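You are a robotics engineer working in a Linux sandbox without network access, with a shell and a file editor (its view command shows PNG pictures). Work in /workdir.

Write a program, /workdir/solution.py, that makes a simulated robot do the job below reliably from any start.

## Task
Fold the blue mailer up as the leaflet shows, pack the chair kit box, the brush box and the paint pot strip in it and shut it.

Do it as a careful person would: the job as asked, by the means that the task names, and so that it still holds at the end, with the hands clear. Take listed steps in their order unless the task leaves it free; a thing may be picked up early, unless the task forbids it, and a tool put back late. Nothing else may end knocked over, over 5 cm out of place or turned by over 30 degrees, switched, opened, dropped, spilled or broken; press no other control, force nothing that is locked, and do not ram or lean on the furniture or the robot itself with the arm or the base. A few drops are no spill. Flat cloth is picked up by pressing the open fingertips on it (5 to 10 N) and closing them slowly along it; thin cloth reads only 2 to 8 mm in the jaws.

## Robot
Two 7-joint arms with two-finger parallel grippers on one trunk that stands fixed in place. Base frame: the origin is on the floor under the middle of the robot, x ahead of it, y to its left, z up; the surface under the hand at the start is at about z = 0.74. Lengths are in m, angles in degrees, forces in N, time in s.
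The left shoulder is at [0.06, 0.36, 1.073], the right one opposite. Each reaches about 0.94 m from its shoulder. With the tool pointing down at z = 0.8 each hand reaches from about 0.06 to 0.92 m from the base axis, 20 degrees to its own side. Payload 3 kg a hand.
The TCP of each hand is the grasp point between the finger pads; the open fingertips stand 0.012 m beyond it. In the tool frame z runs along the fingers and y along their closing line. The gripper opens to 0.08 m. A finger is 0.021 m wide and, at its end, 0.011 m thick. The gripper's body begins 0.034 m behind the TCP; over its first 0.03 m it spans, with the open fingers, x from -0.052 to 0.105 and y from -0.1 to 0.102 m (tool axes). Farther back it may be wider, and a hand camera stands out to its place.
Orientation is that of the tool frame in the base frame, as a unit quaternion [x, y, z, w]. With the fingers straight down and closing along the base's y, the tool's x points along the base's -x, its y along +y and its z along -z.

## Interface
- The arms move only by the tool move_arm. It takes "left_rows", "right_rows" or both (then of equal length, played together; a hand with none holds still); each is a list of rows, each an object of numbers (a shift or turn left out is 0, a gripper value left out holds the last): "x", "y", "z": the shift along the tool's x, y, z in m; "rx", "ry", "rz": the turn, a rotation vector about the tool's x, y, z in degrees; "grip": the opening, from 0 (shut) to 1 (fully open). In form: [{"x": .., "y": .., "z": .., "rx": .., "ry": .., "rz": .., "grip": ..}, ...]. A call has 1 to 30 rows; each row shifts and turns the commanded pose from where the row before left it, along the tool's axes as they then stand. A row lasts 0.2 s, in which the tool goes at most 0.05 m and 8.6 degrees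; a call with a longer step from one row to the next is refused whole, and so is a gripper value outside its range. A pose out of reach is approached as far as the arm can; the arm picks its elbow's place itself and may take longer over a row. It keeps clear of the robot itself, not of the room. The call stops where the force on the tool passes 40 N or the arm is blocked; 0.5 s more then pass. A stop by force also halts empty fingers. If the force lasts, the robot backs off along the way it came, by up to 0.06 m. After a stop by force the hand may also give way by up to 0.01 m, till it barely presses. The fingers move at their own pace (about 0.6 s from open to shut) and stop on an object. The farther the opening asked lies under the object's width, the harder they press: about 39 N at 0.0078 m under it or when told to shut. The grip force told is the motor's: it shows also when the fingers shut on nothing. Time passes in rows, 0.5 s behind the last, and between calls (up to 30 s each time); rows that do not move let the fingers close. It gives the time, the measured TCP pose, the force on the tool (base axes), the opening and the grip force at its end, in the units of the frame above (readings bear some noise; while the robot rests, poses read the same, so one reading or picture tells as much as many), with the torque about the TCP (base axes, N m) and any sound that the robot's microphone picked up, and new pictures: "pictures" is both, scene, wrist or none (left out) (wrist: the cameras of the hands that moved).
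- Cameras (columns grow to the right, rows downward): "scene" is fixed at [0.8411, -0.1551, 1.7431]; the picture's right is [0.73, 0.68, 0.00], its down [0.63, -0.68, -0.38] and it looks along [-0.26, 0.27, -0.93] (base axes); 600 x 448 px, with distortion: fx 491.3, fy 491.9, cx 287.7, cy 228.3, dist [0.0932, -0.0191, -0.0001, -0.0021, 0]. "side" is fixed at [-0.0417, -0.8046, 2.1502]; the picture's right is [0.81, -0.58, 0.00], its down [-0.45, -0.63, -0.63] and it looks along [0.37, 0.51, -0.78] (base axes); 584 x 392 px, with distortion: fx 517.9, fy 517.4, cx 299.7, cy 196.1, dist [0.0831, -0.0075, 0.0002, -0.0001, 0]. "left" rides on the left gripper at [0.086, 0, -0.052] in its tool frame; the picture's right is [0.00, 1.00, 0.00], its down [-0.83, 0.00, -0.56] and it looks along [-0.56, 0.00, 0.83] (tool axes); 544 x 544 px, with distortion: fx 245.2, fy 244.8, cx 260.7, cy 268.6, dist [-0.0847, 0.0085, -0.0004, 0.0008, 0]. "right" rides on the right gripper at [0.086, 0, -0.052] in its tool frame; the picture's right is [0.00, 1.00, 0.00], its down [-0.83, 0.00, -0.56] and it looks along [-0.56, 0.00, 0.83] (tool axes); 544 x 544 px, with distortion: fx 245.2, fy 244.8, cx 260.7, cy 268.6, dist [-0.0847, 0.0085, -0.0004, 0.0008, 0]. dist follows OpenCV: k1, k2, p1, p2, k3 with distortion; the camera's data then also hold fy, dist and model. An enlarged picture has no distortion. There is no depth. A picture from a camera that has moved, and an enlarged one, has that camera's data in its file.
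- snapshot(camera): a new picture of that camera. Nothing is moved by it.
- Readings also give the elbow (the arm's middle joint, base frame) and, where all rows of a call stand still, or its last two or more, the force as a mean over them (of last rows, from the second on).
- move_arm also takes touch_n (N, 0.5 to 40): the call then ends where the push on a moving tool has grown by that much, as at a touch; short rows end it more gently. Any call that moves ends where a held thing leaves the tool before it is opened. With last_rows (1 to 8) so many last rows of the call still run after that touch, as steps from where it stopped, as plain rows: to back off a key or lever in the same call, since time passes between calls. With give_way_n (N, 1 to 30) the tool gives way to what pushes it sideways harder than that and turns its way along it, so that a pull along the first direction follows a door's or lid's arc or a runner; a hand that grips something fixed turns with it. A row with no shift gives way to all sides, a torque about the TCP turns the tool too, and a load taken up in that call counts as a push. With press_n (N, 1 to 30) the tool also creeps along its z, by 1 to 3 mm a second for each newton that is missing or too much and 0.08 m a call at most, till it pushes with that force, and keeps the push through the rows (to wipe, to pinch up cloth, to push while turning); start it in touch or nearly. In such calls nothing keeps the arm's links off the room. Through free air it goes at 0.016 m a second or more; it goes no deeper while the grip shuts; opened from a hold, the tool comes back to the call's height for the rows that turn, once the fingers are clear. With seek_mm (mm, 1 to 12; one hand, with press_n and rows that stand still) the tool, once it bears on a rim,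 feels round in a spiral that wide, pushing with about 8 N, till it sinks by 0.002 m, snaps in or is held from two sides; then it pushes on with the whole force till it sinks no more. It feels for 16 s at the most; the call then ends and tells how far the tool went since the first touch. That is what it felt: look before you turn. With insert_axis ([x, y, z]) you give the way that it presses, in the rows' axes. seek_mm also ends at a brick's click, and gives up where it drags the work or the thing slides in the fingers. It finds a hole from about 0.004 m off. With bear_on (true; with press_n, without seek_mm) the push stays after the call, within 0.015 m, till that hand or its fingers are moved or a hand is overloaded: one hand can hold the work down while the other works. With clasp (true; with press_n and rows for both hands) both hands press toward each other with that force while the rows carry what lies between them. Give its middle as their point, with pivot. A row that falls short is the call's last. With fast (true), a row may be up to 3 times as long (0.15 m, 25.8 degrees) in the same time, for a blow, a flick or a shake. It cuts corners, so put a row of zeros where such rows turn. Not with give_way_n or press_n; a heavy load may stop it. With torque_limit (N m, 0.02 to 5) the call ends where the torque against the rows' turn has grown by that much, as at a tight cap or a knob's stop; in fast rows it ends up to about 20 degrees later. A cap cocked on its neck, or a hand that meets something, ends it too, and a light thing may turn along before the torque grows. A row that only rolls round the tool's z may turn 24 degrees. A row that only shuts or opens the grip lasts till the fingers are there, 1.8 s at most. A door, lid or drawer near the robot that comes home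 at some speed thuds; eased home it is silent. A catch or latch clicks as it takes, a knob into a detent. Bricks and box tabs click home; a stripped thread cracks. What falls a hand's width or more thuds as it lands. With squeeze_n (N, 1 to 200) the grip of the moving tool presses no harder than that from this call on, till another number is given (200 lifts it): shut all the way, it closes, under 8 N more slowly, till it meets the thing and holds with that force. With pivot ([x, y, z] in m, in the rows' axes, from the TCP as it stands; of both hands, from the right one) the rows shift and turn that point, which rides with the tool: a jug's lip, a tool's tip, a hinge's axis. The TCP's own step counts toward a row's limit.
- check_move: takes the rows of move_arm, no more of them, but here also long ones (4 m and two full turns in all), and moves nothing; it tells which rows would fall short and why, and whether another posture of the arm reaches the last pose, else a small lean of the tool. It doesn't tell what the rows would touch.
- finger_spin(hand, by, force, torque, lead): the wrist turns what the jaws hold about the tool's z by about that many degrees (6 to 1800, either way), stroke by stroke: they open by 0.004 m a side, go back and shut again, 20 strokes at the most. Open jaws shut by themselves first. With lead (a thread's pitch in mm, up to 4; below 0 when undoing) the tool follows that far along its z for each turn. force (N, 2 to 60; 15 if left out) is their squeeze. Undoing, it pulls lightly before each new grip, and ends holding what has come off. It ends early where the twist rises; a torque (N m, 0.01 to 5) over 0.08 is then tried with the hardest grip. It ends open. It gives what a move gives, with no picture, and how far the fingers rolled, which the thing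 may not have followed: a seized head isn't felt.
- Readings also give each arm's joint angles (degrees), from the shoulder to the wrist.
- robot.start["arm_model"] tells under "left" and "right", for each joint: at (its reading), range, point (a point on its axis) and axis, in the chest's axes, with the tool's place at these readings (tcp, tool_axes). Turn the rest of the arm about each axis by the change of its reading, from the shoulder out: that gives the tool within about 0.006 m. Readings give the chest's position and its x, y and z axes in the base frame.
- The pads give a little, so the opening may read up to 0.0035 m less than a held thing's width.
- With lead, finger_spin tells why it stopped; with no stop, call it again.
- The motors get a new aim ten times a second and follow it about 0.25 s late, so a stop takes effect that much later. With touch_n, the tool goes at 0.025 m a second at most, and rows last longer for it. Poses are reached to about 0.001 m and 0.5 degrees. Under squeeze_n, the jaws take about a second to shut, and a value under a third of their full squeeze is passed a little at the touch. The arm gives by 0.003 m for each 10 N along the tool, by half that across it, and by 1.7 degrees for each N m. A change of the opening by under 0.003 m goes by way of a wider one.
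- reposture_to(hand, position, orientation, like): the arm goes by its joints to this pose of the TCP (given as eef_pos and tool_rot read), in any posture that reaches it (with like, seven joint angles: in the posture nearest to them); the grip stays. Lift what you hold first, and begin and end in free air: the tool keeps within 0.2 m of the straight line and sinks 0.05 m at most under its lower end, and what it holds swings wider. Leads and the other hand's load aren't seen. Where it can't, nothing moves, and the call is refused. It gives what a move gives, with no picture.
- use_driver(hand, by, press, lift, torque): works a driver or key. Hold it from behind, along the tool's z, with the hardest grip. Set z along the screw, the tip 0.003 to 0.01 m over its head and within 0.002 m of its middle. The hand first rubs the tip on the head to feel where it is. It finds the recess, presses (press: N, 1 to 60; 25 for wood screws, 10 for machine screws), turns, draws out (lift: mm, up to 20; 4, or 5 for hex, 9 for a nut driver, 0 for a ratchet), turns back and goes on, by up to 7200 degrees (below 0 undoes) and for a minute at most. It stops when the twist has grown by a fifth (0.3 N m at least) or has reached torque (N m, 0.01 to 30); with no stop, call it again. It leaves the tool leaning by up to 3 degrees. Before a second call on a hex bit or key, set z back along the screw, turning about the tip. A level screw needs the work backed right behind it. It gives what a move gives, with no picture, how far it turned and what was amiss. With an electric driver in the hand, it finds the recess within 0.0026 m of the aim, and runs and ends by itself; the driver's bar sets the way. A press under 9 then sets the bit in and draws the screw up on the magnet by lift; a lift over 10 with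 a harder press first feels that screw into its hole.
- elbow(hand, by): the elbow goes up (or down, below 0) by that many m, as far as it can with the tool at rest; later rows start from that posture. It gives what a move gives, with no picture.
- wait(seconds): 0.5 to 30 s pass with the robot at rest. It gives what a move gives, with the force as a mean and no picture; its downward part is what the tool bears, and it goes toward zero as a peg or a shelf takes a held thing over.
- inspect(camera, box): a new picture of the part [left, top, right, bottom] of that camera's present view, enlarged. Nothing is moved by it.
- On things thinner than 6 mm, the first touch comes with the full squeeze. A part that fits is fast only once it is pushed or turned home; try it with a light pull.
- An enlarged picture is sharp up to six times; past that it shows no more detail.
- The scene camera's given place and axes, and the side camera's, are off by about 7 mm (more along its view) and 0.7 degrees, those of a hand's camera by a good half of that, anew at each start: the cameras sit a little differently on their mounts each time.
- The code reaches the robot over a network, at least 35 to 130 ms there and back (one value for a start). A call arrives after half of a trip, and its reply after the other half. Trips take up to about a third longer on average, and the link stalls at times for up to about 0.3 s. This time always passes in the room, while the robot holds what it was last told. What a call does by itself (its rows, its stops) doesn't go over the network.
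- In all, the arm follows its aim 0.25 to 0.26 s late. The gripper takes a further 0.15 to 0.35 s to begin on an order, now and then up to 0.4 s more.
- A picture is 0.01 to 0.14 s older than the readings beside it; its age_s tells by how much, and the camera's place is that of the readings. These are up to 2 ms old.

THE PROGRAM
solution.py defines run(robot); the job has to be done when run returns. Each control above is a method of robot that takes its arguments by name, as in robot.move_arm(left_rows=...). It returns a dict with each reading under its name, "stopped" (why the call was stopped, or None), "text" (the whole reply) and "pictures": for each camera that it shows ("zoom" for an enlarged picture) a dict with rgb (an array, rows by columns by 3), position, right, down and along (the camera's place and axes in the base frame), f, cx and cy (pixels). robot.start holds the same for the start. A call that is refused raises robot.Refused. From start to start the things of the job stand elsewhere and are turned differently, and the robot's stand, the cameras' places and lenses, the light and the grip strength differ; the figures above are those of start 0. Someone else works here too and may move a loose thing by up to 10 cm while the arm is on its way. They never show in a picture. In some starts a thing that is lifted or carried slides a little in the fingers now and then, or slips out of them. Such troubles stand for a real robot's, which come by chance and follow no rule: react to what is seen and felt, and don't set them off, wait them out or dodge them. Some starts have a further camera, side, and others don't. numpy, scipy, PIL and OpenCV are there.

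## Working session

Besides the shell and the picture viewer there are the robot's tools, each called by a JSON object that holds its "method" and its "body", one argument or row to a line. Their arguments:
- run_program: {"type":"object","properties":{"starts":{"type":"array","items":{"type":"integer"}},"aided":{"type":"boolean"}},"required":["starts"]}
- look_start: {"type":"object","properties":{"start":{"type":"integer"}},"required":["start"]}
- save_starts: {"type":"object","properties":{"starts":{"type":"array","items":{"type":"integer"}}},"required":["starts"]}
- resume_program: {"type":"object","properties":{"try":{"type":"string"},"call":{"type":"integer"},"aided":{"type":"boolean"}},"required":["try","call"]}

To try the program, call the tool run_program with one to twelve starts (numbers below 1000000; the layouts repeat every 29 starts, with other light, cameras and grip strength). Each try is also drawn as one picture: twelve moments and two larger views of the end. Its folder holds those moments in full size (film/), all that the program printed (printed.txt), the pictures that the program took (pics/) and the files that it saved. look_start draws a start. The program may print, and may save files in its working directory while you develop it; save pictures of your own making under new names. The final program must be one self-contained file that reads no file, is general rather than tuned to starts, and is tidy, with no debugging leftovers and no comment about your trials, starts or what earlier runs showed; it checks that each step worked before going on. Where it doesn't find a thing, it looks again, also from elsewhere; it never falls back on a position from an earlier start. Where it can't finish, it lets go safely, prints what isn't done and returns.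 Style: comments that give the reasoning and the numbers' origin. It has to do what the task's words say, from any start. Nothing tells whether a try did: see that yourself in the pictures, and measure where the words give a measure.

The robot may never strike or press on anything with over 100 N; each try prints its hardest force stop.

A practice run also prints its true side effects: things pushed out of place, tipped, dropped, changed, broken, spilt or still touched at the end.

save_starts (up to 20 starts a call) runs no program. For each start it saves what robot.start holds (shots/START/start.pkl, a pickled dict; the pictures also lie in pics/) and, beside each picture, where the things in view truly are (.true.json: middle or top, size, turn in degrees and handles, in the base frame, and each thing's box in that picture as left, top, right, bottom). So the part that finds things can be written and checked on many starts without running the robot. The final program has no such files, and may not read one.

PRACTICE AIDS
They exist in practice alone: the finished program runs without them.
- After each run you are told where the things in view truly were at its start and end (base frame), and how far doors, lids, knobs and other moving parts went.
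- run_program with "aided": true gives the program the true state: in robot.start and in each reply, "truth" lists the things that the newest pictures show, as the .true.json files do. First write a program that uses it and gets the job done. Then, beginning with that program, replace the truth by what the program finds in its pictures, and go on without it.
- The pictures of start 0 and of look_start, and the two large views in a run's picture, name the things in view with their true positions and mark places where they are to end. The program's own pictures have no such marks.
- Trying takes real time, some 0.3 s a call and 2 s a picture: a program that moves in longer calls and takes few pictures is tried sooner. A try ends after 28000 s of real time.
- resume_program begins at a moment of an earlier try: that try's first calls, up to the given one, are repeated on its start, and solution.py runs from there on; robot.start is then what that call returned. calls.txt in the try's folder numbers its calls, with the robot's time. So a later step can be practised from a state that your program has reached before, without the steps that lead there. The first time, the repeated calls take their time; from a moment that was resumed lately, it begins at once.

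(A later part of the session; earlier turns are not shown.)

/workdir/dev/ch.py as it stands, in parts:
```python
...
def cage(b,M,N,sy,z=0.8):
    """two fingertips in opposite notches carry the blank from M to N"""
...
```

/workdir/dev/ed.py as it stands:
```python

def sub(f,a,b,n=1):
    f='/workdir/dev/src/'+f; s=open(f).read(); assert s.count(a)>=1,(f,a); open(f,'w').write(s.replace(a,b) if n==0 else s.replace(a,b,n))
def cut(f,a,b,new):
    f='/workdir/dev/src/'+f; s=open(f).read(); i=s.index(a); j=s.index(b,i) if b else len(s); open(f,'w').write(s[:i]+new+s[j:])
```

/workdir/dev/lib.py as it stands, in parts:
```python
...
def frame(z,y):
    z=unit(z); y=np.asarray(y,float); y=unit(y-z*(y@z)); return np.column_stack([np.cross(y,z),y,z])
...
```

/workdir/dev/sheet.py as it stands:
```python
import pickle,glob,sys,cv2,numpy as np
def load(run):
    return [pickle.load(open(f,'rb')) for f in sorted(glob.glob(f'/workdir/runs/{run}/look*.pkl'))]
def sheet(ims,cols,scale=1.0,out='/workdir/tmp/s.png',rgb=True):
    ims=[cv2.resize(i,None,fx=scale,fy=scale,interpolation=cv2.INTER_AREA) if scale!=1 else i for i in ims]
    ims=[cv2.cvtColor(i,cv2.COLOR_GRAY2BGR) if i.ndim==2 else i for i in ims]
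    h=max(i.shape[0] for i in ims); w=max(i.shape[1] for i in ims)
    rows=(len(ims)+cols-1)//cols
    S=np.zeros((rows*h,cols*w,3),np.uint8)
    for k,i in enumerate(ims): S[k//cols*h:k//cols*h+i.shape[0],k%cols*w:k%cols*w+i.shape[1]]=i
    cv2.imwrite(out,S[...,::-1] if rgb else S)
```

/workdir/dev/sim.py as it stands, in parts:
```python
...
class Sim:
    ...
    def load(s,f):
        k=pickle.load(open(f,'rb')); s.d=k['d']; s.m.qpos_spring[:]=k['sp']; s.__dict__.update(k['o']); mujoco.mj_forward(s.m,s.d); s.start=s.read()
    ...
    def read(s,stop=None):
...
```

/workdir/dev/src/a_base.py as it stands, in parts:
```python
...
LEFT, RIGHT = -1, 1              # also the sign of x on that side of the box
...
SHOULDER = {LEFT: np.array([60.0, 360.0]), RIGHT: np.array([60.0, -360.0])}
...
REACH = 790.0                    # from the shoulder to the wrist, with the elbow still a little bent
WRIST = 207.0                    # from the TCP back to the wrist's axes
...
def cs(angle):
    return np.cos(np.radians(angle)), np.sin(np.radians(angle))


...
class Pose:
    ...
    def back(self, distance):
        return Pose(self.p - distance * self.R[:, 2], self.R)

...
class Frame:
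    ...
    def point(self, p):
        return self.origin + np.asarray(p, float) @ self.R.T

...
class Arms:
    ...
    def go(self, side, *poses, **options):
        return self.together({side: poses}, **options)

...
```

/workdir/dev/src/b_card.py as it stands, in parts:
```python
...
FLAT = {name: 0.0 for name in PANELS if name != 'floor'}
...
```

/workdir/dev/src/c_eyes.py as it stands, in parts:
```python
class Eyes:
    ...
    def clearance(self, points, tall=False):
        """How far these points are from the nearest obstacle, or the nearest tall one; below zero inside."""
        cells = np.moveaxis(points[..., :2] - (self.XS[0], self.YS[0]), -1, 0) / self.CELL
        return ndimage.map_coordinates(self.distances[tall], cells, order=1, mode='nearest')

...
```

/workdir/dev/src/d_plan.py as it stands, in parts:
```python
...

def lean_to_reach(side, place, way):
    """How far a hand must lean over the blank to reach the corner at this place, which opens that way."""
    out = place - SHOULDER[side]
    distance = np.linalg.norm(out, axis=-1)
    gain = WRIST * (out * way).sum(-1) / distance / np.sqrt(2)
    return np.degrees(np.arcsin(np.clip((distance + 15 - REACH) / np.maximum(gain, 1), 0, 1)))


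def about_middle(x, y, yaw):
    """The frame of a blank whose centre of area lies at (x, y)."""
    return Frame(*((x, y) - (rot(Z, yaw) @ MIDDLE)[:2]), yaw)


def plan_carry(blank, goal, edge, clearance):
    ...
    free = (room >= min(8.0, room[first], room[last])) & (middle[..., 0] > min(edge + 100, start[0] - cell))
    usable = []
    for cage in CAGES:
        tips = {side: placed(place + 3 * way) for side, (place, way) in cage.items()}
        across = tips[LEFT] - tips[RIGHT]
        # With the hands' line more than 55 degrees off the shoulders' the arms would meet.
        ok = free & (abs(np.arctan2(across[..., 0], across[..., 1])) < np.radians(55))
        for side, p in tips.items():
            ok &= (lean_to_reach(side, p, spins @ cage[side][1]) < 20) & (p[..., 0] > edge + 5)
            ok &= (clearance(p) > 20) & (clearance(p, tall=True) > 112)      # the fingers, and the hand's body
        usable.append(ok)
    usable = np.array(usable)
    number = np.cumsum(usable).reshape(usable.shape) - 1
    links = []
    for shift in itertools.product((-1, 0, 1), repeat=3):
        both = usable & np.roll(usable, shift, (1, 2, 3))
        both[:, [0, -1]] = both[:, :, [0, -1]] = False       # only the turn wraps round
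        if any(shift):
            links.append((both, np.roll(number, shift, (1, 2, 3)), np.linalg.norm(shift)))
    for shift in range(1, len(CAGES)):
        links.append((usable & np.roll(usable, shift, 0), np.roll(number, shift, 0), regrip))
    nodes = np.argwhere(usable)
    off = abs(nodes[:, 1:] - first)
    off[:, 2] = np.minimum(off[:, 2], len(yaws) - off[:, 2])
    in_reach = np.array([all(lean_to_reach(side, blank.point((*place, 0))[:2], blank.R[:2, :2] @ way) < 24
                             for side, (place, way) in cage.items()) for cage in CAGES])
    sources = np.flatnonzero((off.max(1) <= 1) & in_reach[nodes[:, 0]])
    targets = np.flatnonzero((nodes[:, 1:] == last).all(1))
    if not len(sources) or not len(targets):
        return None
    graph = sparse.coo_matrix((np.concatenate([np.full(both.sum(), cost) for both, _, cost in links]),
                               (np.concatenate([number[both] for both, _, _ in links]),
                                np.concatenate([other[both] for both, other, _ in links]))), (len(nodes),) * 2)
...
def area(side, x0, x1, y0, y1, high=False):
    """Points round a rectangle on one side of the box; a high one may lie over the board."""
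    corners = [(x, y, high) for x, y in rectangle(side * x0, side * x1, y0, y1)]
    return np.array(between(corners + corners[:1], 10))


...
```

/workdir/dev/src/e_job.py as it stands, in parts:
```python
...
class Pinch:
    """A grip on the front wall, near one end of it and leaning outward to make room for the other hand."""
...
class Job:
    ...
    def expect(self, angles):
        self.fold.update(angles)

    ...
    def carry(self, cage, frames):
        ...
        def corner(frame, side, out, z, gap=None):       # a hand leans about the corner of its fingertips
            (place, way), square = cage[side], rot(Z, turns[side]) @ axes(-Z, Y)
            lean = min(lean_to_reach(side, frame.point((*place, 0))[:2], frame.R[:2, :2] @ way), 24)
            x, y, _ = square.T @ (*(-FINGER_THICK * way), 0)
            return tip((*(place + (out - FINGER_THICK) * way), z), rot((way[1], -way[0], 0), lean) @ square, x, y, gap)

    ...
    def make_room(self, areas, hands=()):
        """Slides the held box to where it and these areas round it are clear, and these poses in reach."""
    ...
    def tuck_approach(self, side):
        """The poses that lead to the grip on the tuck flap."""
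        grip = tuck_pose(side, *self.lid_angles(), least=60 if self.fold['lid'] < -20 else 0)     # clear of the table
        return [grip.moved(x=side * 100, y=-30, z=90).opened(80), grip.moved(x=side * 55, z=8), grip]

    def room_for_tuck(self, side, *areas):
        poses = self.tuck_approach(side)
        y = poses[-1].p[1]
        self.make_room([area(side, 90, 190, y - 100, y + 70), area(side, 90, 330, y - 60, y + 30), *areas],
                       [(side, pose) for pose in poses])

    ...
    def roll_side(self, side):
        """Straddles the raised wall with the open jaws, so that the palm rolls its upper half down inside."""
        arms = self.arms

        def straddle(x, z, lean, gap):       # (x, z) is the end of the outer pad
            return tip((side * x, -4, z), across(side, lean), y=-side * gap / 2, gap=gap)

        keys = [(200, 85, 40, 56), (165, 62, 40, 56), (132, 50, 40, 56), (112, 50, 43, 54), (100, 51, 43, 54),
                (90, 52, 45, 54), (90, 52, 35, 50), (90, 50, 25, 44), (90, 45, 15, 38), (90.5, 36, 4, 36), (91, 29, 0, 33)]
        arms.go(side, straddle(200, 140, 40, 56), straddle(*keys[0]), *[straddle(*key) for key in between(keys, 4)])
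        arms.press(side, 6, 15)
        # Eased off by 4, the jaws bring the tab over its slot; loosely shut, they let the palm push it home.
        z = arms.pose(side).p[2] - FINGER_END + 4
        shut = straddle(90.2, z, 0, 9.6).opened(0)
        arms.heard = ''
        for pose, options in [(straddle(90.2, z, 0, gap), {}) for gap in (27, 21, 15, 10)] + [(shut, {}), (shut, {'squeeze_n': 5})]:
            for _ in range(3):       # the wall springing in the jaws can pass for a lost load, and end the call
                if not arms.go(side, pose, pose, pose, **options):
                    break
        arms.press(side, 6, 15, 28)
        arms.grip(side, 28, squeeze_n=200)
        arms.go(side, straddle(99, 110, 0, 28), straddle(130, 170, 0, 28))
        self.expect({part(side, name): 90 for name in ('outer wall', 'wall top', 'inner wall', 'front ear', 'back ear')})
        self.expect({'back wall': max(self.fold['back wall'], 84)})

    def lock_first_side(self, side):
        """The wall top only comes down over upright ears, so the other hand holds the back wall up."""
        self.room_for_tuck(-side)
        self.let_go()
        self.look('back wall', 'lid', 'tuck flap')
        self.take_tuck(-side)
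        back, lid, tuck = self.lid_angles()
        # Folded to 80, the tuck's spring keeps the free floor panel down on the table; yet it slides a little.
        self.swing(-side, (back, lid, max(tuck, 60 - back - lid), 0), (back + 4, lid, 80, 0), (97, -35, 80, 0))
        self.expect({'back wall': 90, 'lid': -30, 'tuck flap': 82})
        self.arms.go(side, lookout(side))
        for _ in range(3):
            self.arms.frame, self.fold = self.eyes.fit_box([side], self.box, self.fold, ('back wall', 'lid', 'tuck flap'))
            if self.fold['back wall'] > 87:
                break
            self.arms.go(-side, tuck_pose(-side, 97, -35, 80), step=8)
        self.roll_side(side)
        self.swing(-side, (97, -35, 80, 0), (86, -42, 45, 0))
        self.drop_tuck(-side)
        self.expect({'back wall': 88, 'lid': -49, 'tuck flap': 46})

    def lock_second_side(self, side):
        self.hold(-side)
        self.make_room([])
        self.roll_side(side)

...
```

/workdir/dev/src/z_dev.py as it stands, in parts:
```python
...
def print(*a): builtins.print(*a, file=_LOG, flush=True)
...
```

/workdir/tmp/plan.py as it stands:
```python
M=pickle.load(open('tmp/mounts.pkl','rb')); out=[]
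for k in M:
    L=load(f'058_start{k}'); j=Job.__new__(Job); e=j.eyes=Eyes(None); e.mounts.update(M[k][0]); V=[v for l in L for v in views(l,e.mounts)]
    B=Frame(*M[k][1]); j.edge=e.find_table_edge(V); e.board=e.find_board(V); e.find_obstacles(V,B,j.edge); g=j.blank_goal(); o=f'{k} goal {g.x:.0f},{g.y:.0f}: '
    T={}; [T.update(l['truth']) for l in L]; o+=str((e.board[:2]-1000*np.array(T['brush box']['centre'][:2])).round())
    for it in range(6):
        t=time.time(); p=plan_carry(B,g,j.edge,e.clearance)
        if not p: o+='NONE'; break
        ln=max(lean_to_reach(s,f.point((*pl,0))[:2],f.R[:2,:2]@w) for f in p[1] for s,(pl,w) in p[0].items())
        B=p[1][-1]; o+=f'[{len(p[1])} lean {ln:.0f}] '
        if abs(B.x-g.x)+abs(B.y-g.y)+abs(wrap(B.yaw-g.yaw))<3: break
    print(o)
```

{"method": "run_program", "body": {
  "starts": [54,35,37,56,40],
  "aided": true
}}

```text
start 54: the program ran to its end; ended at 271 s after 139 calls; force stops 1, the hardest at 46 N; side effects: mailer flap is still touched; mailer right roll is still touched; mailer right inner is still touched; picture: runs/064_start54/film.png
truly, at the start (base frame, m): blue mailer middle [0.596, 0.073, 0.741], turned -99.0 degrees; chair kit box middle [0.525, -0.408, 0.76], turned -6.0 degrees; blue mailer inside top [0.6, 0.073, 0.743], turned -99.0 degrees; brush box middle [0.534, -0.324, 0.76], turned -6.0 degrees; paint pot strip middle [0.542, -0.249, 0.76], turned -6.0 degrees; blue mailer front wall middle [0.512, 0.086, 0.741], turned to 0.0 degrees (shut 90.0, open 0.0); blue mailer right front ear middle [0.497, -0.021, 0.741], turned to -0.0 degrees (shut 90.0, open 0.0); blue mailer right outer wall middle [0.578, -0.047, 0.741], turned to -0.0 degrees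 (shut 90.0, open 0.0); packing board middle [0.534, -0.324, 0.746], turned -6.0 degrees; blue mailer right wall top middle [0.572, -0.084, 0.741], turned to -0.0 degrees (shut 90.0, open 0.0); blue mailer left front ear middle [0.529, 0.192, 0.741], turned to -0.0 degrees (shut 90.0, open 0.0); blue mailer right inner wall middle [0.567, -0.119, 0.741], turned to -0.0 degrees (shut 90.0, open 0.0); blue mailer back wall middle [0.68, 0.061, 0.741], turned to -0.0 degrees (shut 90.0, open 0.0); blue mailer right back ear middle [0.662, -0.045, 0.741], turned to 0.0 degrees (shut 90.0, open 0.0); blue mailer left outer wall middle [0.614, 0.194, 0.741], turned to -0.0 degrees (shut 90.0, open 0.0); blue mailer left wall top middle [0.619, 0.231, 0.741], turned to -0.0 degrees (shut 90.0, open 0.0)
truly, at the end (base frame, m): blue mailer middle [0.525, 0.132, 0.744], turned -90.0 degrees; chair kit box middle [0.525, -0.408, 0.76], turned -6.0 degrees; blue mailer inside top [0.529, 0.132, 0.745], turned -90.0 degrees; brush box middle [0.534, -0.324, 0.76], turned -6.0 degrees; paint pot strip middle [0.542, -0.249, 0.76], turned -6.0 degrees; blue mailer right inner wall middle [0.525, 0.039, 0.815], turned to 15.0 degrees (shut 90.0, open 0.0); blue mailer right wall top middle [0.525, 0.007, 0.798], turned to 84.5 degrees (shut 90.0, open 0.0); blue mailer right outer wall middle [0.525, 0.024, 0.769], turned to 56.1 degrees (shut 90.0, open 0.0); blue mailer tuck flap middle [0.606, 0.127, 0.913], turned to 85.2 degrees (shut 90.0, open 0.0); blue mailer right front ear middle [0.492, 0.045, 0.776], turned to 86.1 degrees (shut 90.0, open 0.0); blue mailer right back ear middle [0.553, 0.045, 0.773], turned to 87.6 degrees (shut 90.0, open 0.0); blue mailer right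 lid wing middle [0.602, 0.027, 0.849], turned to -0.6 degrees (shut 90.0, open 0.0); blue mailer left lid wing middle [0.603, 0.23, 0.855], turned to -0.7 degrees (shut 90.0, open 0.0); blue mailer lid middle [0.602, 0.129, 0.853], turned to -34.2 degrees (shut 90.0, open 0.0); blue mailer back wall middle [0.576, 0.131, 0.777], turned to 91.3 degrees (shut 90.0, open 0.0); blue mailer front wall middle [0.469, 0.131, 0.777], turned to 81.8 degrees (shut 90.0, open 0.0)
truly, parts that move: blue mailer front wall turns from 90 (shut) to 0 (open) degrees: 0 at the start, -14.7 to 147.6 on the way, 81.8 at the end; blue mailer right front ear turns from 90 (shut) to 0 (open) degrees: -0 at the start, -22.8 to 102.5 on the way, 86.1 at the end; blue mailer right outer wall turns from 90 (shut) to 0 (open) degrees: -0 at the start, -0.1 to 89.5 on the way, 56.1 at the end; blue mailer right wall top turns from 90 (shut) to 0 (open) degrees: -0 at the start, -0 to 99.8 on the way, 84.5 at the end; blue mailer left front ear turns from 90 (shut) to 0 (open) degrees: -0 at the start, -22.8 to 0.2 on the way, -7.5 at the end; blue mailer right inner wall turns from 90 (shut) to 0 (open) degrees: -0 at the start, -0.1 to 43.2 on the way, 15 at the end; blue mailer back wall turns from 90 (shut) to 0 (open) degrees: -0 at the start, -0 to 134.3 on the way, 91.3 at the end; blue mailer right back ear turns from 90 (shut) to 0 (open) degrees: 0 at the start, -0.1 to 89.2 on the way, 87.6 at the end

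start 35: the program ran to its end; ended at 286 s after 140 calls; force stops 1, the hardest at 44 N; side effects: mailer flap is still touched; mailer left dust is still touched; mailer right roll is still touched; mailer right inner is still touched; picture: runs/064_start35/film.png
truly, at the start (base frame, m): blue mailer middle [0.583, 0.299, 0.741], turned -120.0 degrees; chair kit box middle [0.639, -0.038, 0.76], turned 86.0 degrees; blue mailer inside top [0.587, 0.297, 0.743], turned -120.0 degrees; brush box middle [0.554, -0.032, 0.76], turned 86.0 degrees; paint pot strip middle [0.479, -0.026, 0.76], turned 86.0 degrees; blue mailer left front ear middle [0.566, 0.434, 0.741], turned to -0.0 degrees (shut 90.0, open 0.0); packing board middle [0.554, -0.032, 0.746], turned 86.0 degrees; blue mailer front wall middle [0.51, 0.342, 0.741], turned to 0.0 degrees (shut 90.0, open 0.0); blue mailer left outer wall middle [0.645, 0.404, 0.741], turned to -0.0 degrees (shut 90.0, open 0.0); blue mailer left wall top middle [0.664, 0.436, 0.741], turned to -0.0 degrees (shut 90.0, open 0.0); blue mailer left inner wall middle [0.682, 0.467, 0.741], turned to -0.0 degrees (shut 90.0, open 0.0); blue mailer right front ear middle [0.457, 0.248, 0.741], turned to -0.0 degrees (shut 90.0, open 0.0); blue mailer left back ear middle [0.71, 0.35, 0.741], turned to 0.0 degrees (shut 90.0, open 0.0); blue mailer back wall middle [0.657, 0.256, 0.741], turned to -0.0 degrees (shut 90.0, open 0.0); blue mailer right outer wall middle [0.522, 0.194, 0.741], turned to -0.0 degrees (shut 90.0, open 0.0); blue mailer right lid wing middle [0.677, 0.126, 0.741], turned to 0.0 degrees (shut 90.0, open 0.0)
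truly, at the end (base frame, m): blue mailer middle [0.491, 0.218, 0.743], turned -90.0 degrees; chair kit box middle [0.639, -0.038, 0.76], turned 86.0 degrees; blue mailer inside top [0.495, 0.218, 0.745], turned -90.0 degrees; brush box middle [0.554, -0.032, 0.76], turned 86.0 degrees; paint pot strip middle [0.479, -0.026, 0.76], turned 86.0 degrees; blue mailer right inner wall middle [0.491, 0.126, 0.817], turned to 13.0 degrees (shut 90.0, open 0.0); blue mailer right wall top middle [0.491, 0.095, 0.799], turned to 82.9 degrees (shut 90.0, open 0.0); blue mailer tuck flap middle [0.561, 0.215, 0.917], turned to 79.0 degrees (shut 90.0, open 0.0); blue mailer right outer wall middle [0.491, 0.111, 0.769], turned to 57.4 degrees (shut 90.0, open 0.0); blue mailer right front ear middle [0.458, 0.13, 0.776], turned to 84.9 degrees (shut 90.0, open 0.0); blue mailer right back ear middle [0.519, 0.132, 0.773], turned to 88.1 degrees (shut 90.0, open 0.0); blue mailer right lid wing middle [0.562, 0.114, 0.852], turned to 0.8 degrees (shut 90.0, open 0.0); blue mailer left lid wing middle [0.563, 0.317, 0.856], turned to -1.4 degrees (shut 90.0, open 0.0); blue mailer lid middle [0.563, 0.216, 0.855], turned to -29.0 degrees (shut 90.0, open 0.0); blue mailer front wall middle [0.435, 0.217, 0.776], turned to 82.2 degrees (shut 90.0, open 0.0); blue mailer back wall middle [0.541, 0.217, 0.777], turned to 92.1 degrees (shut 90.0, open 0.0)
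truly, parts that move: blue mailer left front ear turns from 90 (shut) to 0 (open) degrees: -0 at the start, -23.5 to 1 on the way, -7.6 at the end; blue mailer front wall turns from 90 (shut) to 0 (open) degrees: 0 at the start, -14.7 to 147.9 on the way, 82.2 at the end; blue mailer left outer wall turns from 90 (shut) to 0 (open) degrees: -0 at the start, -0.1 to 0.8 on the way, 0.2 at the end; blue mailer left wall top turns from 90 (shut) to 0 (open) degrees: -0 at the start, -0 to 1.4 on the way, 1.1 at the end; blue mailer left inner wall turns from 90 (shut) to 0 (open) degrees: -0 at the start, -0 to -0 on the way, -0 at the end; blue mailer right front ear turns from 90 (shut) to 0 (open) degrees: -0 at the start, -23.5 to 99.2 on the way, 84.9 at the end; blue mailer left back ear turns from 90 (shut) to 0 (open) degrees: 0 at the start, -0.3 to 0.2 on the way, -0.3 at the end; blue mailer back wall turns from 90 (shut) to 0 (open) degrees: -0 at the start, -0 to 134.6 on the way, 92.1 at the end

start 37: the program ran to its end; ended at 266 s after 137 calls; force stops 1, the hardest at 42 N; side effects: mailer flap is still touched; mailer left dust is still touched; mailer right roll is still touched; mailer right inner is still touched; picture: runs/064_start37/film.png
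truly, at the start (base frame, m): blue mailer middle [0.461, 0.179, 0.741], turned -105.0 degrees; chair kit box middle [0.566, -0.146, 0.76], turned 142.0 degrees; blue mailer inside top [0.465, 0.178, 0.743], turned -105.0 degrees; brush box middle [0.514, -0.212, 0.76], turned 142.0 degrees; paint pot strip middle [0.467, -0.271, 0.76], turned 142.0 degrees; blue mailer left back ear middle [0.57, 0.261, 0.741], turned to 0.0 degrees (shut 90.0, open 0.0); blue mailer left lid wing middle [0.65, 0.233, 0.741], turned to 0.0 degrees (shut 90.0, open 0.0); packing board middle [0.514, -0.212, 0.746], turned 142.0 degrees; blue mailer left outer wall middle [0.493, 0.297, 0.741], turned to -0.0 degrees (shut 90.0, open 0.0); blue mailer left wall top middle [0.502, 0.332, 0.741], turned to -0.0 degrees (shut 90.0, open 0.0); blue mailer left inner wall middle [0.512, 0.367, 0.741], turned to -0.0 degrees (shut 90.0, open 0.0); blue mailer back wall middle [0.544, 0.157, 0.741], turned to -0.0 degrees (shut 90.0, open 0.0); blue mailer lid middle [0.624, 0.135, 0.741], turned to -0.0 degrees (shut 90.0, open 0.0); blue mailer left front ear middle [0.408, 0.304, 0.741], turned to -0.0 degrees (shut 90.0, open 0.0); blue mailer tuck flap middle [0.701, 0.115, 0.741], turned to -0.0 degrees (shut 90.0, open 0.0); blue mailer front wall middle [0.38, 0.201, 0.741], turned to 0.0 degrees (shut 90.0, open 0.0)
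truly, at the end (base frame, m): blue mailer middle [0.498, 0.127, 0.743], turned -78.0 degrees; chair kit box middle [0.566, -0.146, 0.76], turned 142.0 degrees; blue mailer inside top [0.502, 0.128, 0.745], turned -78.0 degrees; brush box middle [0.514, -0.212, 0.76], turned 142.0 degrees; paint pot strip middle [0.467, -0.271, 0.76], turned 142.0 degrees; blue mailer right inner wall middle [0.517, 0.038, 0.818], turned to 13.8 degrees (shut 90.0, open 0.0); blue mailer right wall top middle [0.524, 0.008, 0.8], turned to 80.7 degrees (shut 90.0, open 0.0); blue mailer tuck flap middle [0.575, 0.14, 0.913], turned to 84.8 degrees (shut 90.0, open 0.0); blue mailer right outer wall middle [0.521, 0.023, 0.77], turned to 58.0 degrees (shut 90.0, open 0.0); blue mailer right front ear middle [0.484, 0.035, 0.776], turned to 86.0 degrees (shut 90.0, open 0.0); blue mailer right back ear middle [0.543, 0.049, 0.773], turned to 88.2 degrees (shut 90.0, open 0.0); blue mailer right lid wing middle [0.594, 0.042, 0.85], turned to -0.5 degrees (shut 90.0, open 0.0); blue mailer left lid wing middle [0.551, 0.24, 0.854], turned to -1.3 degrees (shut 90.0, open 0.0); blue mailer lid middle [0.572, 0.141, 0.853], turned to -34.3 degrees (shut 90.0, open 0.0); blue mailer back wall middle [0.547, 0.137, 0.777], turned to 92.2 degrees (shut 90.0, open 0.0); blue mailer front wall middle [0.443, 0.115, 0.776], turned to 82.2 degrees (shut 90.0, open 0.0)
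truly, parts that move: blue mailer left back ear turns from 90 (shut) to 0 (open) degrees: 0 at the start, -0.9 to 0.2 on the way, -0.8 at the end; blue mailer left lid wing turns from 90 (shut) to 0 (open) degrees: 0 at the start, -1.6 to 0.5 on the way, -1.3 at the end; blue mailer left outer wall turns from 90 (shut) to 0 (open) degrees: -0 at the start, -0.1 to 0.8 on the way, 0 at the end; blue mailer left wall top turns from 90 (shut) to 0 (open) degrees: -0 at the start, -0 to 1.3 on the way, 1.1 at the end; blue mailer left inner wall turns from 90 (shut) to 0 (open) degrees: -0 at the start, -0 to -0 on the way, -0 at the end; blue mailer back wall turns from 90 (shut) to 0 (open) degrees: -0 at the start, -0 to 135.3 on the way, 92.2 at the end; blue mailer lid turns from 90 (shut) to 0 (open) degrees: -0 at the start, -97.4 to 0.4 on the way, -34.3 at the end; blue mailer left front ear turns from 90 (shut) to 0 (open) degrees: -0 at the start, -23.9 to 0.2 on the way, -8.1 at the end

start 56: the program ran to its end; ended at 30 s after 18 calls; force stops 0; side effects: mailer right side is still touched; picture: runs/064_start56/film.png
truly, at the start (base frame, m): blue mailer middle [0.776, 0.199, 0.741], turned 72.0 degrees; chair kit box middle [0.7, -0.176, 0.76], turned -119.0 degrees; blue mailer inside top [0.772, 0.2, 0.743], turned 72.0 degrees; brush box middle [0.774, -0.217, 0.76], turned -119.0 degrees; paint pot strip middle [0.84, -0.253, 0.76], turned -119.0 degrees; blue mailer left lid wing middle [0.584, 0.155, 0.741], turned to 0.0 degrees (shut 90.0, open 0.0); blue mailer lid middle [0.616, 0.252, 0.741], turned to -0.0 degrees (shut 90.0, open 0.0); blue mailer tuck flap middle [0.54, 0.277, 0.741], turned to -0.0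 degrees (shut 90.0, open 0.0); blue mailer left back ear middle [0.663, 0.123, 0.741], turned to 0.0 degrees (shut 90.0, open 0.0); blue mailer back wall middle [0.695, 0.225, 0.741], turned to -0.0 degrees (shut 90.0, open 0.0); packing board middle [0.774, -0.217, 0.746], turned -119.0 degrees; blue mailer right lid wing middle [0.648, 0.348, 0.741], turned to 0.0 degrees (shut 90.0, open 0.0); blue mailer right back ear middle [0.73, 0.327, 0.741], turned to 0.0 degrees (shut 90.0, open 0.0); blue mailer left outer wall middle [0.737, 0.083, 0.741], turned to -0.0 degrees (shut 90.0, open 0.0); blue mailer left wall top middle [0.726, 0.048, 0.741], turned to -0.0 degrees (shut 90.0, open 0.0); blue mailer left inner wall middle [0.715, 0.014, 0.741], turned to -0.0 degrees (shut 90.0, open 0.0)
truly, at the end (base frame, m): blue mailer middle [0.759, 0.209, 0.741], turned 99.0 degrees; chair kit box middle [0.7, -0.176, 0.76], turned -119.0 degrees; blue mailer inside top [0.755, 0.208, 0.743], turned 99.0 degrees; brush box middle [0.774, -0.217, 0.76], turned -119.0 degrees; paint pot strip middle [0.84, -0.253, 0.76], turned -119.0 degrees; blue mailer right outer wall middle [0.741, 0.329, 0.741], turned to -0.0 degrees (shut 90.0, open 0.0); blue mailer right wall top middle [0.735, 0.366, 0.742], turned to 0.4 degrees (shut 90.0, open 0.0); blue mailer left inner wall middle [0.788, 0.016, 0.742], turned to 0.1 degrees (shut 90.0, open 0.0); blue mailer right inner wall middle [0.73, 0.401, 0.742], turned to -0.0 degrees (shut 90.0, open 0.0); blue mailer left wall top middle [0.782, 0.052, 0.742], turned to -0.1 degrees (shut 90.0, open 0.0); blue mailer left back ear middle [0.692, 0.09, 0.742], turned to 0.0 degrees (shut 90.0, open 0.0); blue mailer right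 back ear middle [0.66, 0.303, 0.742], turned to 0.1 degrees (shut 90.0, open 0.0); blue mailer left outer wall middle [0.777, 0.088, 0.742], turned to 0.0 degrees (shut 90.0, open 0.0); blue mailer right front ear middle [0.825, 0.328, 0.742], turned to 0.1 degrees (shut 90.0, open 0.0); blue mailer left lid wing middle [0.608, 0.083, 0.742], turned to 0.0 degrees (shut 90.0, open 0.0); blue mailer back wall middle [0.675, 0.196, 0.741], turned to -0.0 degrees (shut 90.0, open 0.0)
truly, parts that move: blue mailer left lid wing turns from 90 (shut) to 0 (open) degrees: 0 at the start, 0 to 0 on the way, 0 at the end; blue mailer lid turns from 90 (shut) to 0 (open) degrees: -0 at the start, -0 to -0 on the way, -0 at the end; blue mailer tuck flap turns from 90 (shut) to 0 (open) degrees: -0 at the start, -0 to -0 on the way, -0 at the end; blue mailer left back ear turns from 90 (shut) to 0 (open) degrees: 0 at the start, 0 to 0 on the way, 0 at the end; blue mailer back wall turns from 90 (shut) to 0 (open) degrees: -0 at the start, -0 to -0 on the way, -0 at the end; blue mailer right lid wing turns from 90 (shut) to 0 (open) degrees: 0 at the start, 0 to 0 on the way, 0 at the end; blue mailer right back ear turns from 90 (shut) to 0 (open) degrees: 0 at the start, 0 to 0.1 on the way, 0.1 at the end; blue mailer left outer wall turns from 90 (shut) to 0 (open) degrees: -0 at the start, -0 to -0 on the way, 0 at the end

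start 40: the program ran to its end; ended at 319 s after 160 calls; force stops 1, the hardest at 45 N; side effects: mailer flap is still touched; mailer right roll is still touched; mailer right inner is still touched; picture: runs/064_start40/film.png
truly, at the start (base frame, m): blue mailer middle [0.726, 0.341, 0.741], turned 142.0 degrees; chair kit box middle [0.662, -0.065, 0.76], turned -171.0 degrees; blue mailer inside top [0.723, 0.338, 0.743], turned 142.0 degrees; brush box middle [0.675, -0.149, 0.76], turned -171.0 degrees; paint pot strip middle [0.687, -0.223, 0.76], turned -171.0 degrees; packing board middle [0.675, -0.149, 0.746], turned -171.0 degrees; blue mailer right lid wing middle [0.542, 0.271, 0.741], turned to 0.0 degrees (shut 90.0, open 0.0); blue mailer right back ear middle [0.589, 0.341, 0.741], turned to 0.0 degrees (shut 90.0, open 0.0); blue mailer tuck flap middle [0.573, 0.145, 0.741], turned to -0.0 degrees (shut 90.0, open 0.0); blue mailer lid middle [0.622, 0.208, 0.741], turned to -0.0 degrees (shut 90.0, open 0.0); blue mailer back wall middle [0.673, 0.274, 0.741], turned to -0.0 degrees (shut 90.0, open 0.0); blue mailer right wall top middle [0.6, 0.439, 0.741], turned to -0.0 degrees (shut 90.0, open 0.0); blue mailer right inner wall middle [0.572, 0.461, 0.741], turned to -0.0 degrees (shut 90.0, open 0.0); blue mailer right outer wall middle [0.629, 0.416, 0.741], turned to -0.0 degrees (shut 90.0, open 0.0); blue mailer left lid wing middle [0.703, 0.146, 0.741], turned to 0.0 degrees (shut 90.0, open 0.0)
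truly, at the end (base frame, m): blue mailer middle [0.557, 0.14, 0.743], turned -90.0 degrees; chair kit box middle [0.662, -0.065, 0.76], turned -171.0 degrees; blue mailer inside top [0.561, 0.14, 0.745], turned -90.0 degrees; brush box middle [0.675, -0.149, 0.76], turned -171.0 degrees; paint pot strip middle [0.687, -0.223, 0.76], turned -171.0 degrees; blue mailer right inner wall middle [0.558, 0.058, 0.81], turned to 2.1 degrees (shut 90.0, open 0.0); blue mailer right wall top middle [0.558, 0.023, 0.801], turned to 102.5 degrees (shut 90.0, open 0.0); blue mailer right outer wall middle [0.558, 0.035, 0.771], turned to 62.6 degrees (shut 90.0, open 0.0); blue mailer right front ear middle [0.524, 0.055, 0.776], turned to 92.8 degrees (shut 90.0, open 0.0); blue mailer right back ear middle [0.586, 0.054, 0.773], turned to 88.1 degrees (shut 90.0, open 0.0); blue mailer tuck flap middle [0.63, 0.137, 0.916], turned to 80.5 degrees (shut 90.0, open 0.0); blue mailer right lid wing middle [0.631, 0.037, 0.852], turned to 0.0 degrees (shut 90.0, open 0.0); blue mailer left lid wing middle [0.63, 0.24, 0.856], turned to 0.2 degrees (shut 90.0, open 0.0); blue mailer lid middle [0.631, 0.138, 0.854], turned to -29.8 degrees (shut 90.0, open 0.0); blue mailer front wall middle [0.501, 0.139, 0.776], turned to 82.2 degrees (shut 90.0, open 0.0); blue mailer back wall middle [0.608, 0.139, 0.777], turned to 91.5 degrees (shut 90.0, open 0.0)
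truly, parts that move: blue mailer right lid wing turns from 90 (shut) to 0 (open) degrees: 0 at the start, 0 to 0.3 on the way, 0 at the end; blue mailer right back ear turns from 90 (shut) to 0 (open) degrees: 0 at the start, -1.3 to 89.3 on the way, 88.1 at the end; blue mailer tuck flap turns from 90 (shut) to 0 (open) degrees: -0 at the start, -23.3 to 81.2 on the way, 80.5 at the end; blue mailer lid turns from 90 (shut) to 0 (open) degrees: -0 at the start, -96.6 to 0.5 on the way, -29.8 at the end; blue mailer back wall turns from 90 (shut) to 0 (open) degrees: -0 at the start, -0 to 135.6 on the way, 91.5 at the end; blue mailer right wall top turns from 90 (shut) to 0 (open) degrees: -0 at the start, -0 to 105.7 on the way, 102.5 at the end; blue mailer right inner wall turns from 90 (shut) to 0 (open) degrees: -0 at the start, -0 to 39.6 on the way, 2.1 at the end; blue mailer right outer wall turns from 90 (shut) to 0 (open) degrees: -0 at the start, -0 to 89.7 on the way, 62.6 at the end
```

```bash
cd /workdir; for k in 54 40; do tail -n 12 runs/064_start$k/log.txt | sed -E 's/ [A-Z]+=-?[01]( |$)/ /g' | cut -c1-170; done; tail -5 runs/064_start56/log.txt | cut -c1-260; python3 - <<'E'
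import numpy as np
for k in (54,35,37,40):
    e=np.load(f'/workdir/runs/064_start{k}/err.npy'); g=e[e[:,5]<0.3]; print(k,len(g),g[:,2:5].std(0).round(2),np.abs(g[:,2:5]).max(0).round(1), [np.corrcoef(g[g[:,1]==s][:-1,4],g[g[:,1]==s][1:,4])[0,1].round(2) for s in (-1,1)])
E
grep -n "def roll" -A22 dev/ch.py | cut -c1-220
```

```text
LOOK 12 fit_box: LFE=-8 RBE=77 RFE=85 RIW=18 ROW=43 RWT=34 | 535 120 -90.0
#131 take_tuck L[-149.3,202.6,169.5] F[0,0,1] g80.2 q[-6,54,-6,82,86,101,73]
#132 take_tuck L[-59.9,226.7,99.1] F[0,-1,0] g80.2 q[0,66,-3,72,91,94,73]
#133 take_tuck L[-59.4,226.4,99.7] F[0,0,0] g2.2 q[0,65,-3,72,91,93,73]
#134 swing L[-60.4,52.2,185.7] F[1,1,3] g2.2 q[0,31,-4,121,88,93,-24]
#135 lock_first_side R[139.5,-22.0,296.2] F[0,0,-1] g79.9 q[8,-1,27,130,14,37,-37]
LOOK 13 fit_box: BW=89 FW=82 LFE=-8 L=-30 RBE=84 RIW=18 TF=83 | 524 120 -90.0
#137 roll_side R[94.9,-1.9,89.1] F[22,-5,28] g54.1 q[9,32,30,122,74,20,-37]
#138 roll_side R[94.9,-1.1,91.6] F[5,-3,5] g56.8 q[9,32,30,122,74,20,-36]
  !! stopped in row 3 (right hand): the force on the tool passed its limit at 46 N (the readings are from after the stop); the commanded pose is now the measured one
FAIL Trouble('stopped in row 3 (right hand): the force on the tool passed its limit at 46 N (the readings are from after the stop); the commanded pose is now the measured
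END BW=91 FW=82 L=-34 RBE=88 RFE=86 RIW=15 ROW=56 RWT=84 TF=85 | 525 132 -90.0 tilt 2
LOOK 14 fit_box: LFE=-8 RBE=77 RFE=85 RIW=17 ROW=43 RWT=34 | 561 131 -90.0
#152 take_tuck L[-149.5,201.4,169.3] F[0,0,1] g80.1 q[-12,58,2,74,81,98,77]
#153 take_tuck L[-60.6,224.1,99.2] F[0,1,1] g80.1 q[-5,70,4,63,85,91,77]
#154 take_tuck L[-60.8,224.1,99.4] F[1,1,2] g2.3 q[-6,70,4,63,85,91,77]
#155 swing L[-59.5,52.5,186.7] F[2,1,4] g2.3 q[-9,34,6,116,85,90,-21]
#156 lock_first_side R[140.3,-21.4,295.0] F[0,0,0] g79.8 q[17,4,18,124,11,38,-36]
LOOK 15 fit_box: BW=89 FW=82 LFE=-8 L=-26 RBE=84 RIW=16 TF=79 | 554 128 -90.0
#158 roll_side R[95.6,-2.7,87.7] F[20,-8,25] g54.1 q[14,34,24,116,70,23,-33]
#159 roll_side R[78.0,-0.3,82.0] F[2,0,6] g38.6 q[45,34,-6,112,30,28,15]
  !! stopped in row 17 (right hand): the force on the tool passed its limit at 45 N (the readings are from after the stop); the commanded pose is now the measured one
FAIL Trouble('stopped in row 17 (right hand): the force on the tool passed its limit at 45 N (the readings are from after the stop); the commanded pose is now the measure
END BW=92 FW=82 L=-30 RBE=88 RFE=94 ROW=63 RWT=103 TF=80 | 557 140 -90.0
#16 both L[141.7,-61.0,18.5] F[0,0,1] g0.0 q[7,72,-5,53,-6,42,-8] R[-144.0,64.5,13.9] F[-1,1,-1] g0.0 q[23,64,19,67,-22,52,-26]
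#17 carry L[117.4,88.6,15.1] F[0,0,2] g0.0 q[9,48,-8,96,10,36,21] R[-182.7,-6.8,16.8] F[0,0,0] g0.0 q[27,86,20,24,-28,81,-76]
  !! right hand out of reach, approached as far as the arm can: row 30 (row 30: the arm is stretched; short by 0.003 m and 2.0 degrees)
FAIL Trouble('a pose was out of reach') [('work', 1439), ('bring_blank', 998), ('carry', 982), ('together', 215)]
END  | 759 209 99.0
54 77 [0.79 0.75 0.76] [1.8 1.8 2.1] [np.float64(0.17), np.float64(0.22)]
35 62 [1.31 1.13 1.03] [4.6 3.7 3.3] [np.float64(0.05), np.float64(0.05)]
37 61 [0.83 0.79 0.77] [1.9 2.8 2.2] [np.float64(-0.0), np.float64(0.11)]
40 96 [0.63 0.64 0.47] [1.6 2.3 1.5] [np.float64(-0.07), np.float64(0.11)]
245:def roll(b,M,h,st,y=-4):
246-    at=lambda *a: straddle(M,h,*a,y=y)
247-    b.go(h,at(200,140,40,56),at(*ROLL[0]))
248-    for k0,k1 in((0,5),(5,10)):
249-        b.play({h:[at(*(ROLL[k]+(ROLL[k+1]-ROLL[k])*u)) for k in range(k0,k1) for u in np.linspace(0.25,1,4)]}); st(f'down {k1}')
250-    for N in (6,15): still(b,h,5,press_n=N)
251-    b.show(h,'',M); st(N); z=M.loc(b.pose(h)[0])[2]*1000-12
252-    for g in (27,21,15,10): insist(b,{h:[at(90.2,z+4,0,g)]*3}); b.show(h,'',M); st(g)
253-    insist(b,{h:[at(90.2,z+4,0,9.6)[:2]+(0,)]*3}); b.show(h,'',M); st('shut')
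254-    insist(b,{h:[at(90.2,z+4,0,9.6)[:2]+(0,)]*4},squeeze_n=5); b.show(h,'',M); st('eased')
255-    for N in (6,15,28): still(b,h,5,press_n=N); b.show(h,'',M); st(N)
256-    b.setgrip(h,0.35,squeeze_n=200); b.go(h,at(99,110,0,28)); st('rolled')
257-def seat_top(b,M,h,st):
258-    R=work(M,h,0); b.go(h,tip(M.P(SIDE[h]*85,0,110),R)+(0,)); b.setgrip(h,0); b.go(h,tip(M.P(SIDE[h]*85,0,78),R),step=0.01)
259-    for N in (5,15,28): still(b,h,6,press_n=N)
260-    b.show(h,'',M); st('seated')
261-    b.go(h,tip(M.P(SIDE[h]*85,0,120),R),rest(M,h))
262-def jump(b,h,pose,like):
263-    r=b.call('reposture_to',hand=h,position=[float(v) for v in pose[0]],orientation=[float(v) for v in Rot.from_matrix(pose[1]).as_quat()],like=like); b.sync(h)
264-    if extra(r): print('  ',extra(r)[:300])
```

View /workdir/runs/064_start54/film.png

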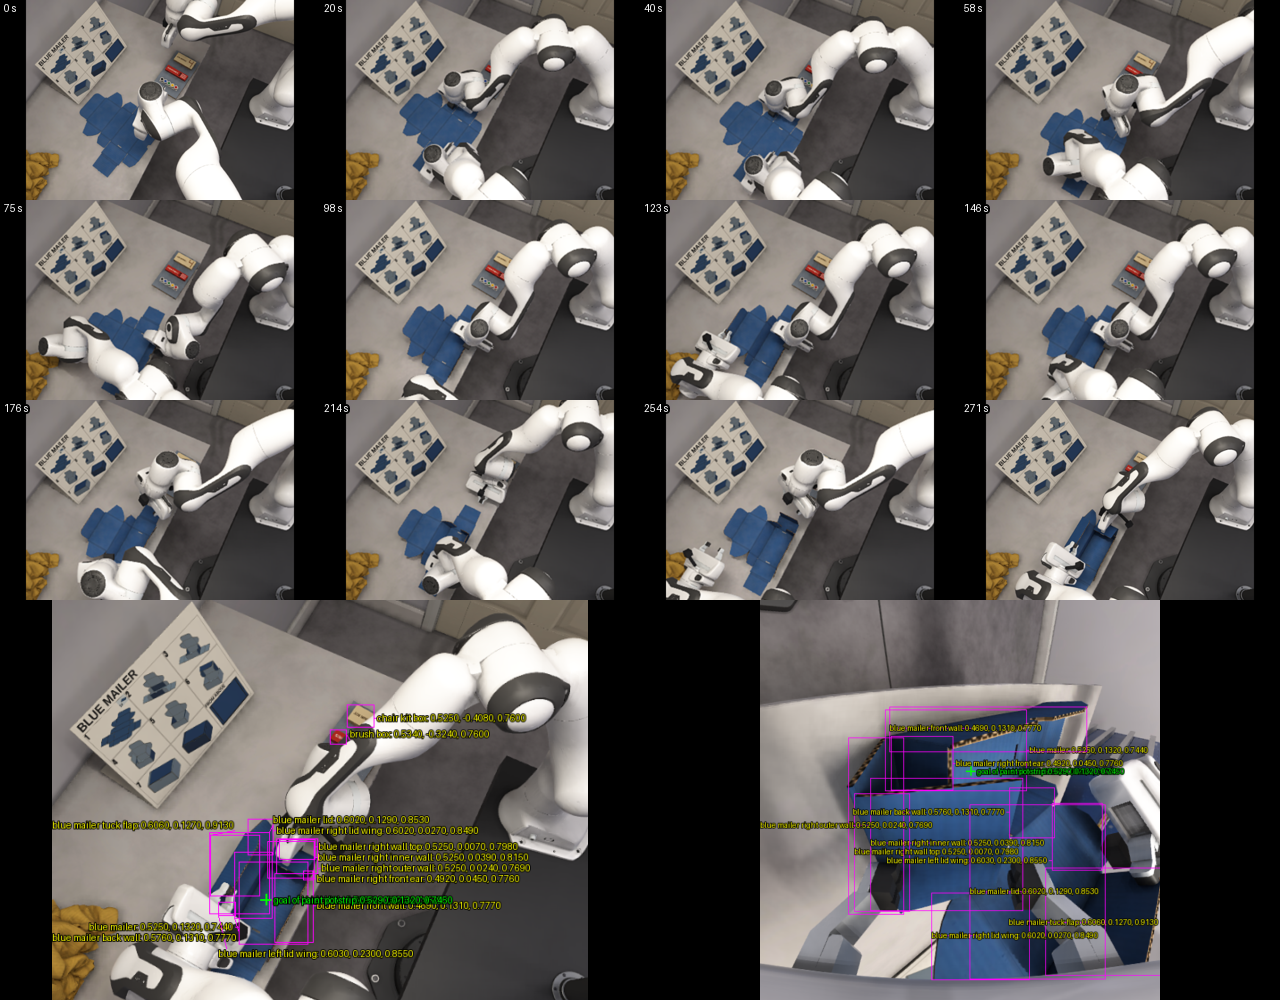

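```bash
cd /workdir; python3 - <<'E'
exec(open('/workdir/dev/ed.py').read())
cut('e_job.py',"        keys = [(200, 85, 40, 56)","        arms.go(side, straddle(200, 140",'''        keys = [(200, 85, 40, 56), (165, 55, 42, 56), (135, 32, 45, 56), (113, 44, 45, 54), (100, 50, 45, 54),
                (90, 52, 45, 54), (90, 52, 35, 50), (90, 50, 25, 44), (90, 45, 15, 38), (90.5, 36, 4, 36), (91, 29, 0, 33)]
''')
sub('e_job.py',"        self.room_for_tuck(-side)\n","        self.room_for_tuck(-side, area(side, 90, 240, -50, 30))\n")
sub('e_job.py',"self.make_room([])","self.make_room([area(side, 90, 240, -40, 30)])")
cut('d_plan.py',"def lean_to_reach(","def about_middle",'''def reach_corner(side, place, way):
    """For a corner at this place that opens that way: how far the hand leans over the blank to reach
    it (20 at the most), and how far it still falls short.
    """
    out = place - SHOULDER[side]
    distance = np.linalg.norm(out, axis=-1)
    gain, short = WRIST * (out * way).sum(-1) / distance / np.sqrt(2), distance + 12 - REACH
    sine = np.clip(short / np.maximum(gain, 1), 0, cs(20)[1] * np.clip(gain / 80, 0, 1))
    return np.degrees(np.arcsin(sine)), short - sine * gain


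''')
sub('d_plan.py',"(lean_to_reach(side, p, spins @ cage[side][1]) < 20)","(reach_corner(side, p, spins @ cage[side][1])[1] < 1)")
sub('d_plan.py',"all(lean_to_reach(side, blank.point((*place, 0))[:2], blank.R[:2, :2] @ way) < 24","all(reach_corner(side, blank.point((*place, 0))[:2], blank.R[:2, :2] @ way)[1] < 8")
sub('e_job.py',"lean = min(lean_to_reach(side, frame.point((*place, 0))[:2], frame.R[:2, :2] @ way), 24)","lean, _ = reach_corner(side, frame.point((*place, 0))[:2], frame.R[:2, :2] @ way)")
E
sed -i 's/lean_to_reach(s,f.point((\*pl,0))\[:2\],f.R\[:2,:2\]@w)/reach_corner(s,f.point((*pl,0))[:2],f.R[:2,:2]@w)[0]/' tmp/plan.py
python3 - <<'E'
s=open('/workdir/tmp/plan.py').read()
s=s.replace("    print(o)\n","""    class A: pass
    j.arms=A(); j.arms.frame=g; j.pinch=Pinch(RIGHT); j.arms.go=lambda *a,**k:None; j.bear_down=lambda:None; j.fold=dict(FLAT)
    j.expect({'back wall':50,'lid':-46,'tuck flap':42,'right outer wall':45}); j.room_for_tuck(LEFT,area(1,90,240,-50,30)); b=j.box
    A_=[area(1,90,240,-50,30),area(-1,90,190,126,296),area(-1,90,330,166,256)]
    o+=f' T2({b.x:.0f},{b.y:.0f},{b.yaw:.0f})'+str([round(float(e.clearance(b.point(a*(1,1,0))).min())) for a in A_])+str([round(np.linalg.norm(b.point(p.back(207).p)-(60,360,1073))) for p in j.tuck_approach(LEFT)])
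    print(o)
""")
open('/workdir/tmp/plan.py','w').write(s)
E
python3 dev/vt.py < tmp/plan.py; dev/build truth
```

```text
0 goal 481,130: [-4.  9.][8 lean 0]  T2(481,130,-90)[129, 83, 23][651, 695, 692]
1 goal 430,166: [-2.  6.][14 lean 0]  T2(430,166,-90)[10, 94, 25][612, 653, 648]
6 goal 481,310: [-2.  6.][8 lean 0]  T2(481,310,-90)[10, 16, 15][710, 739, 724]
8 goal 431,130: [-9. 15.][3 lean 0]  T2(431,130,-90)[21, 61, 25][603, 647, 645]
9 goal 579,238: [-4.  3.][4 lean 0]  T2(561,238,-84)[9, 73, 73][725, 764, 758]
11 goal 581,226: [-7. 12.][5 lean 0] [8 lean 0] [13 lean 0]  T2(563,226,-84)[12, 81, 73][722, 762, 756]
12 goal 530,130: [-2. 15.][9 lean 0] [20 lean 0]  T2(530,130,-90)[101, 64, 26][697, 740, 738]
14 goal 530,190: [-0. 11.][13 lean 0]  T2(542,130,-90)[27, 66, 67][709, 752, 750]
17 goal 431,190: [-3.  8.][9 lean 0]  T2(431,190,-90)[20, 36, 23][619, 659, 651]
20 goal 530,130: [-7.  4.][7 lean 15] [15 lean 0]  T2(530,130,-90)[64, 66, 71][697, 740, 738]
24 goal 479,130: [-4. 18.][7 lean 0] [20 lean 0]  T2(491,100,-90)[50, 23, 11][655, 701, 701]
27 goal 629,136: [-7.  7.][9 lean 11] [11 lean 0] [7 lean 0] [13 lean 0]  T2(611,148,-78)[11, 94, 107][710, 758, 763]
```

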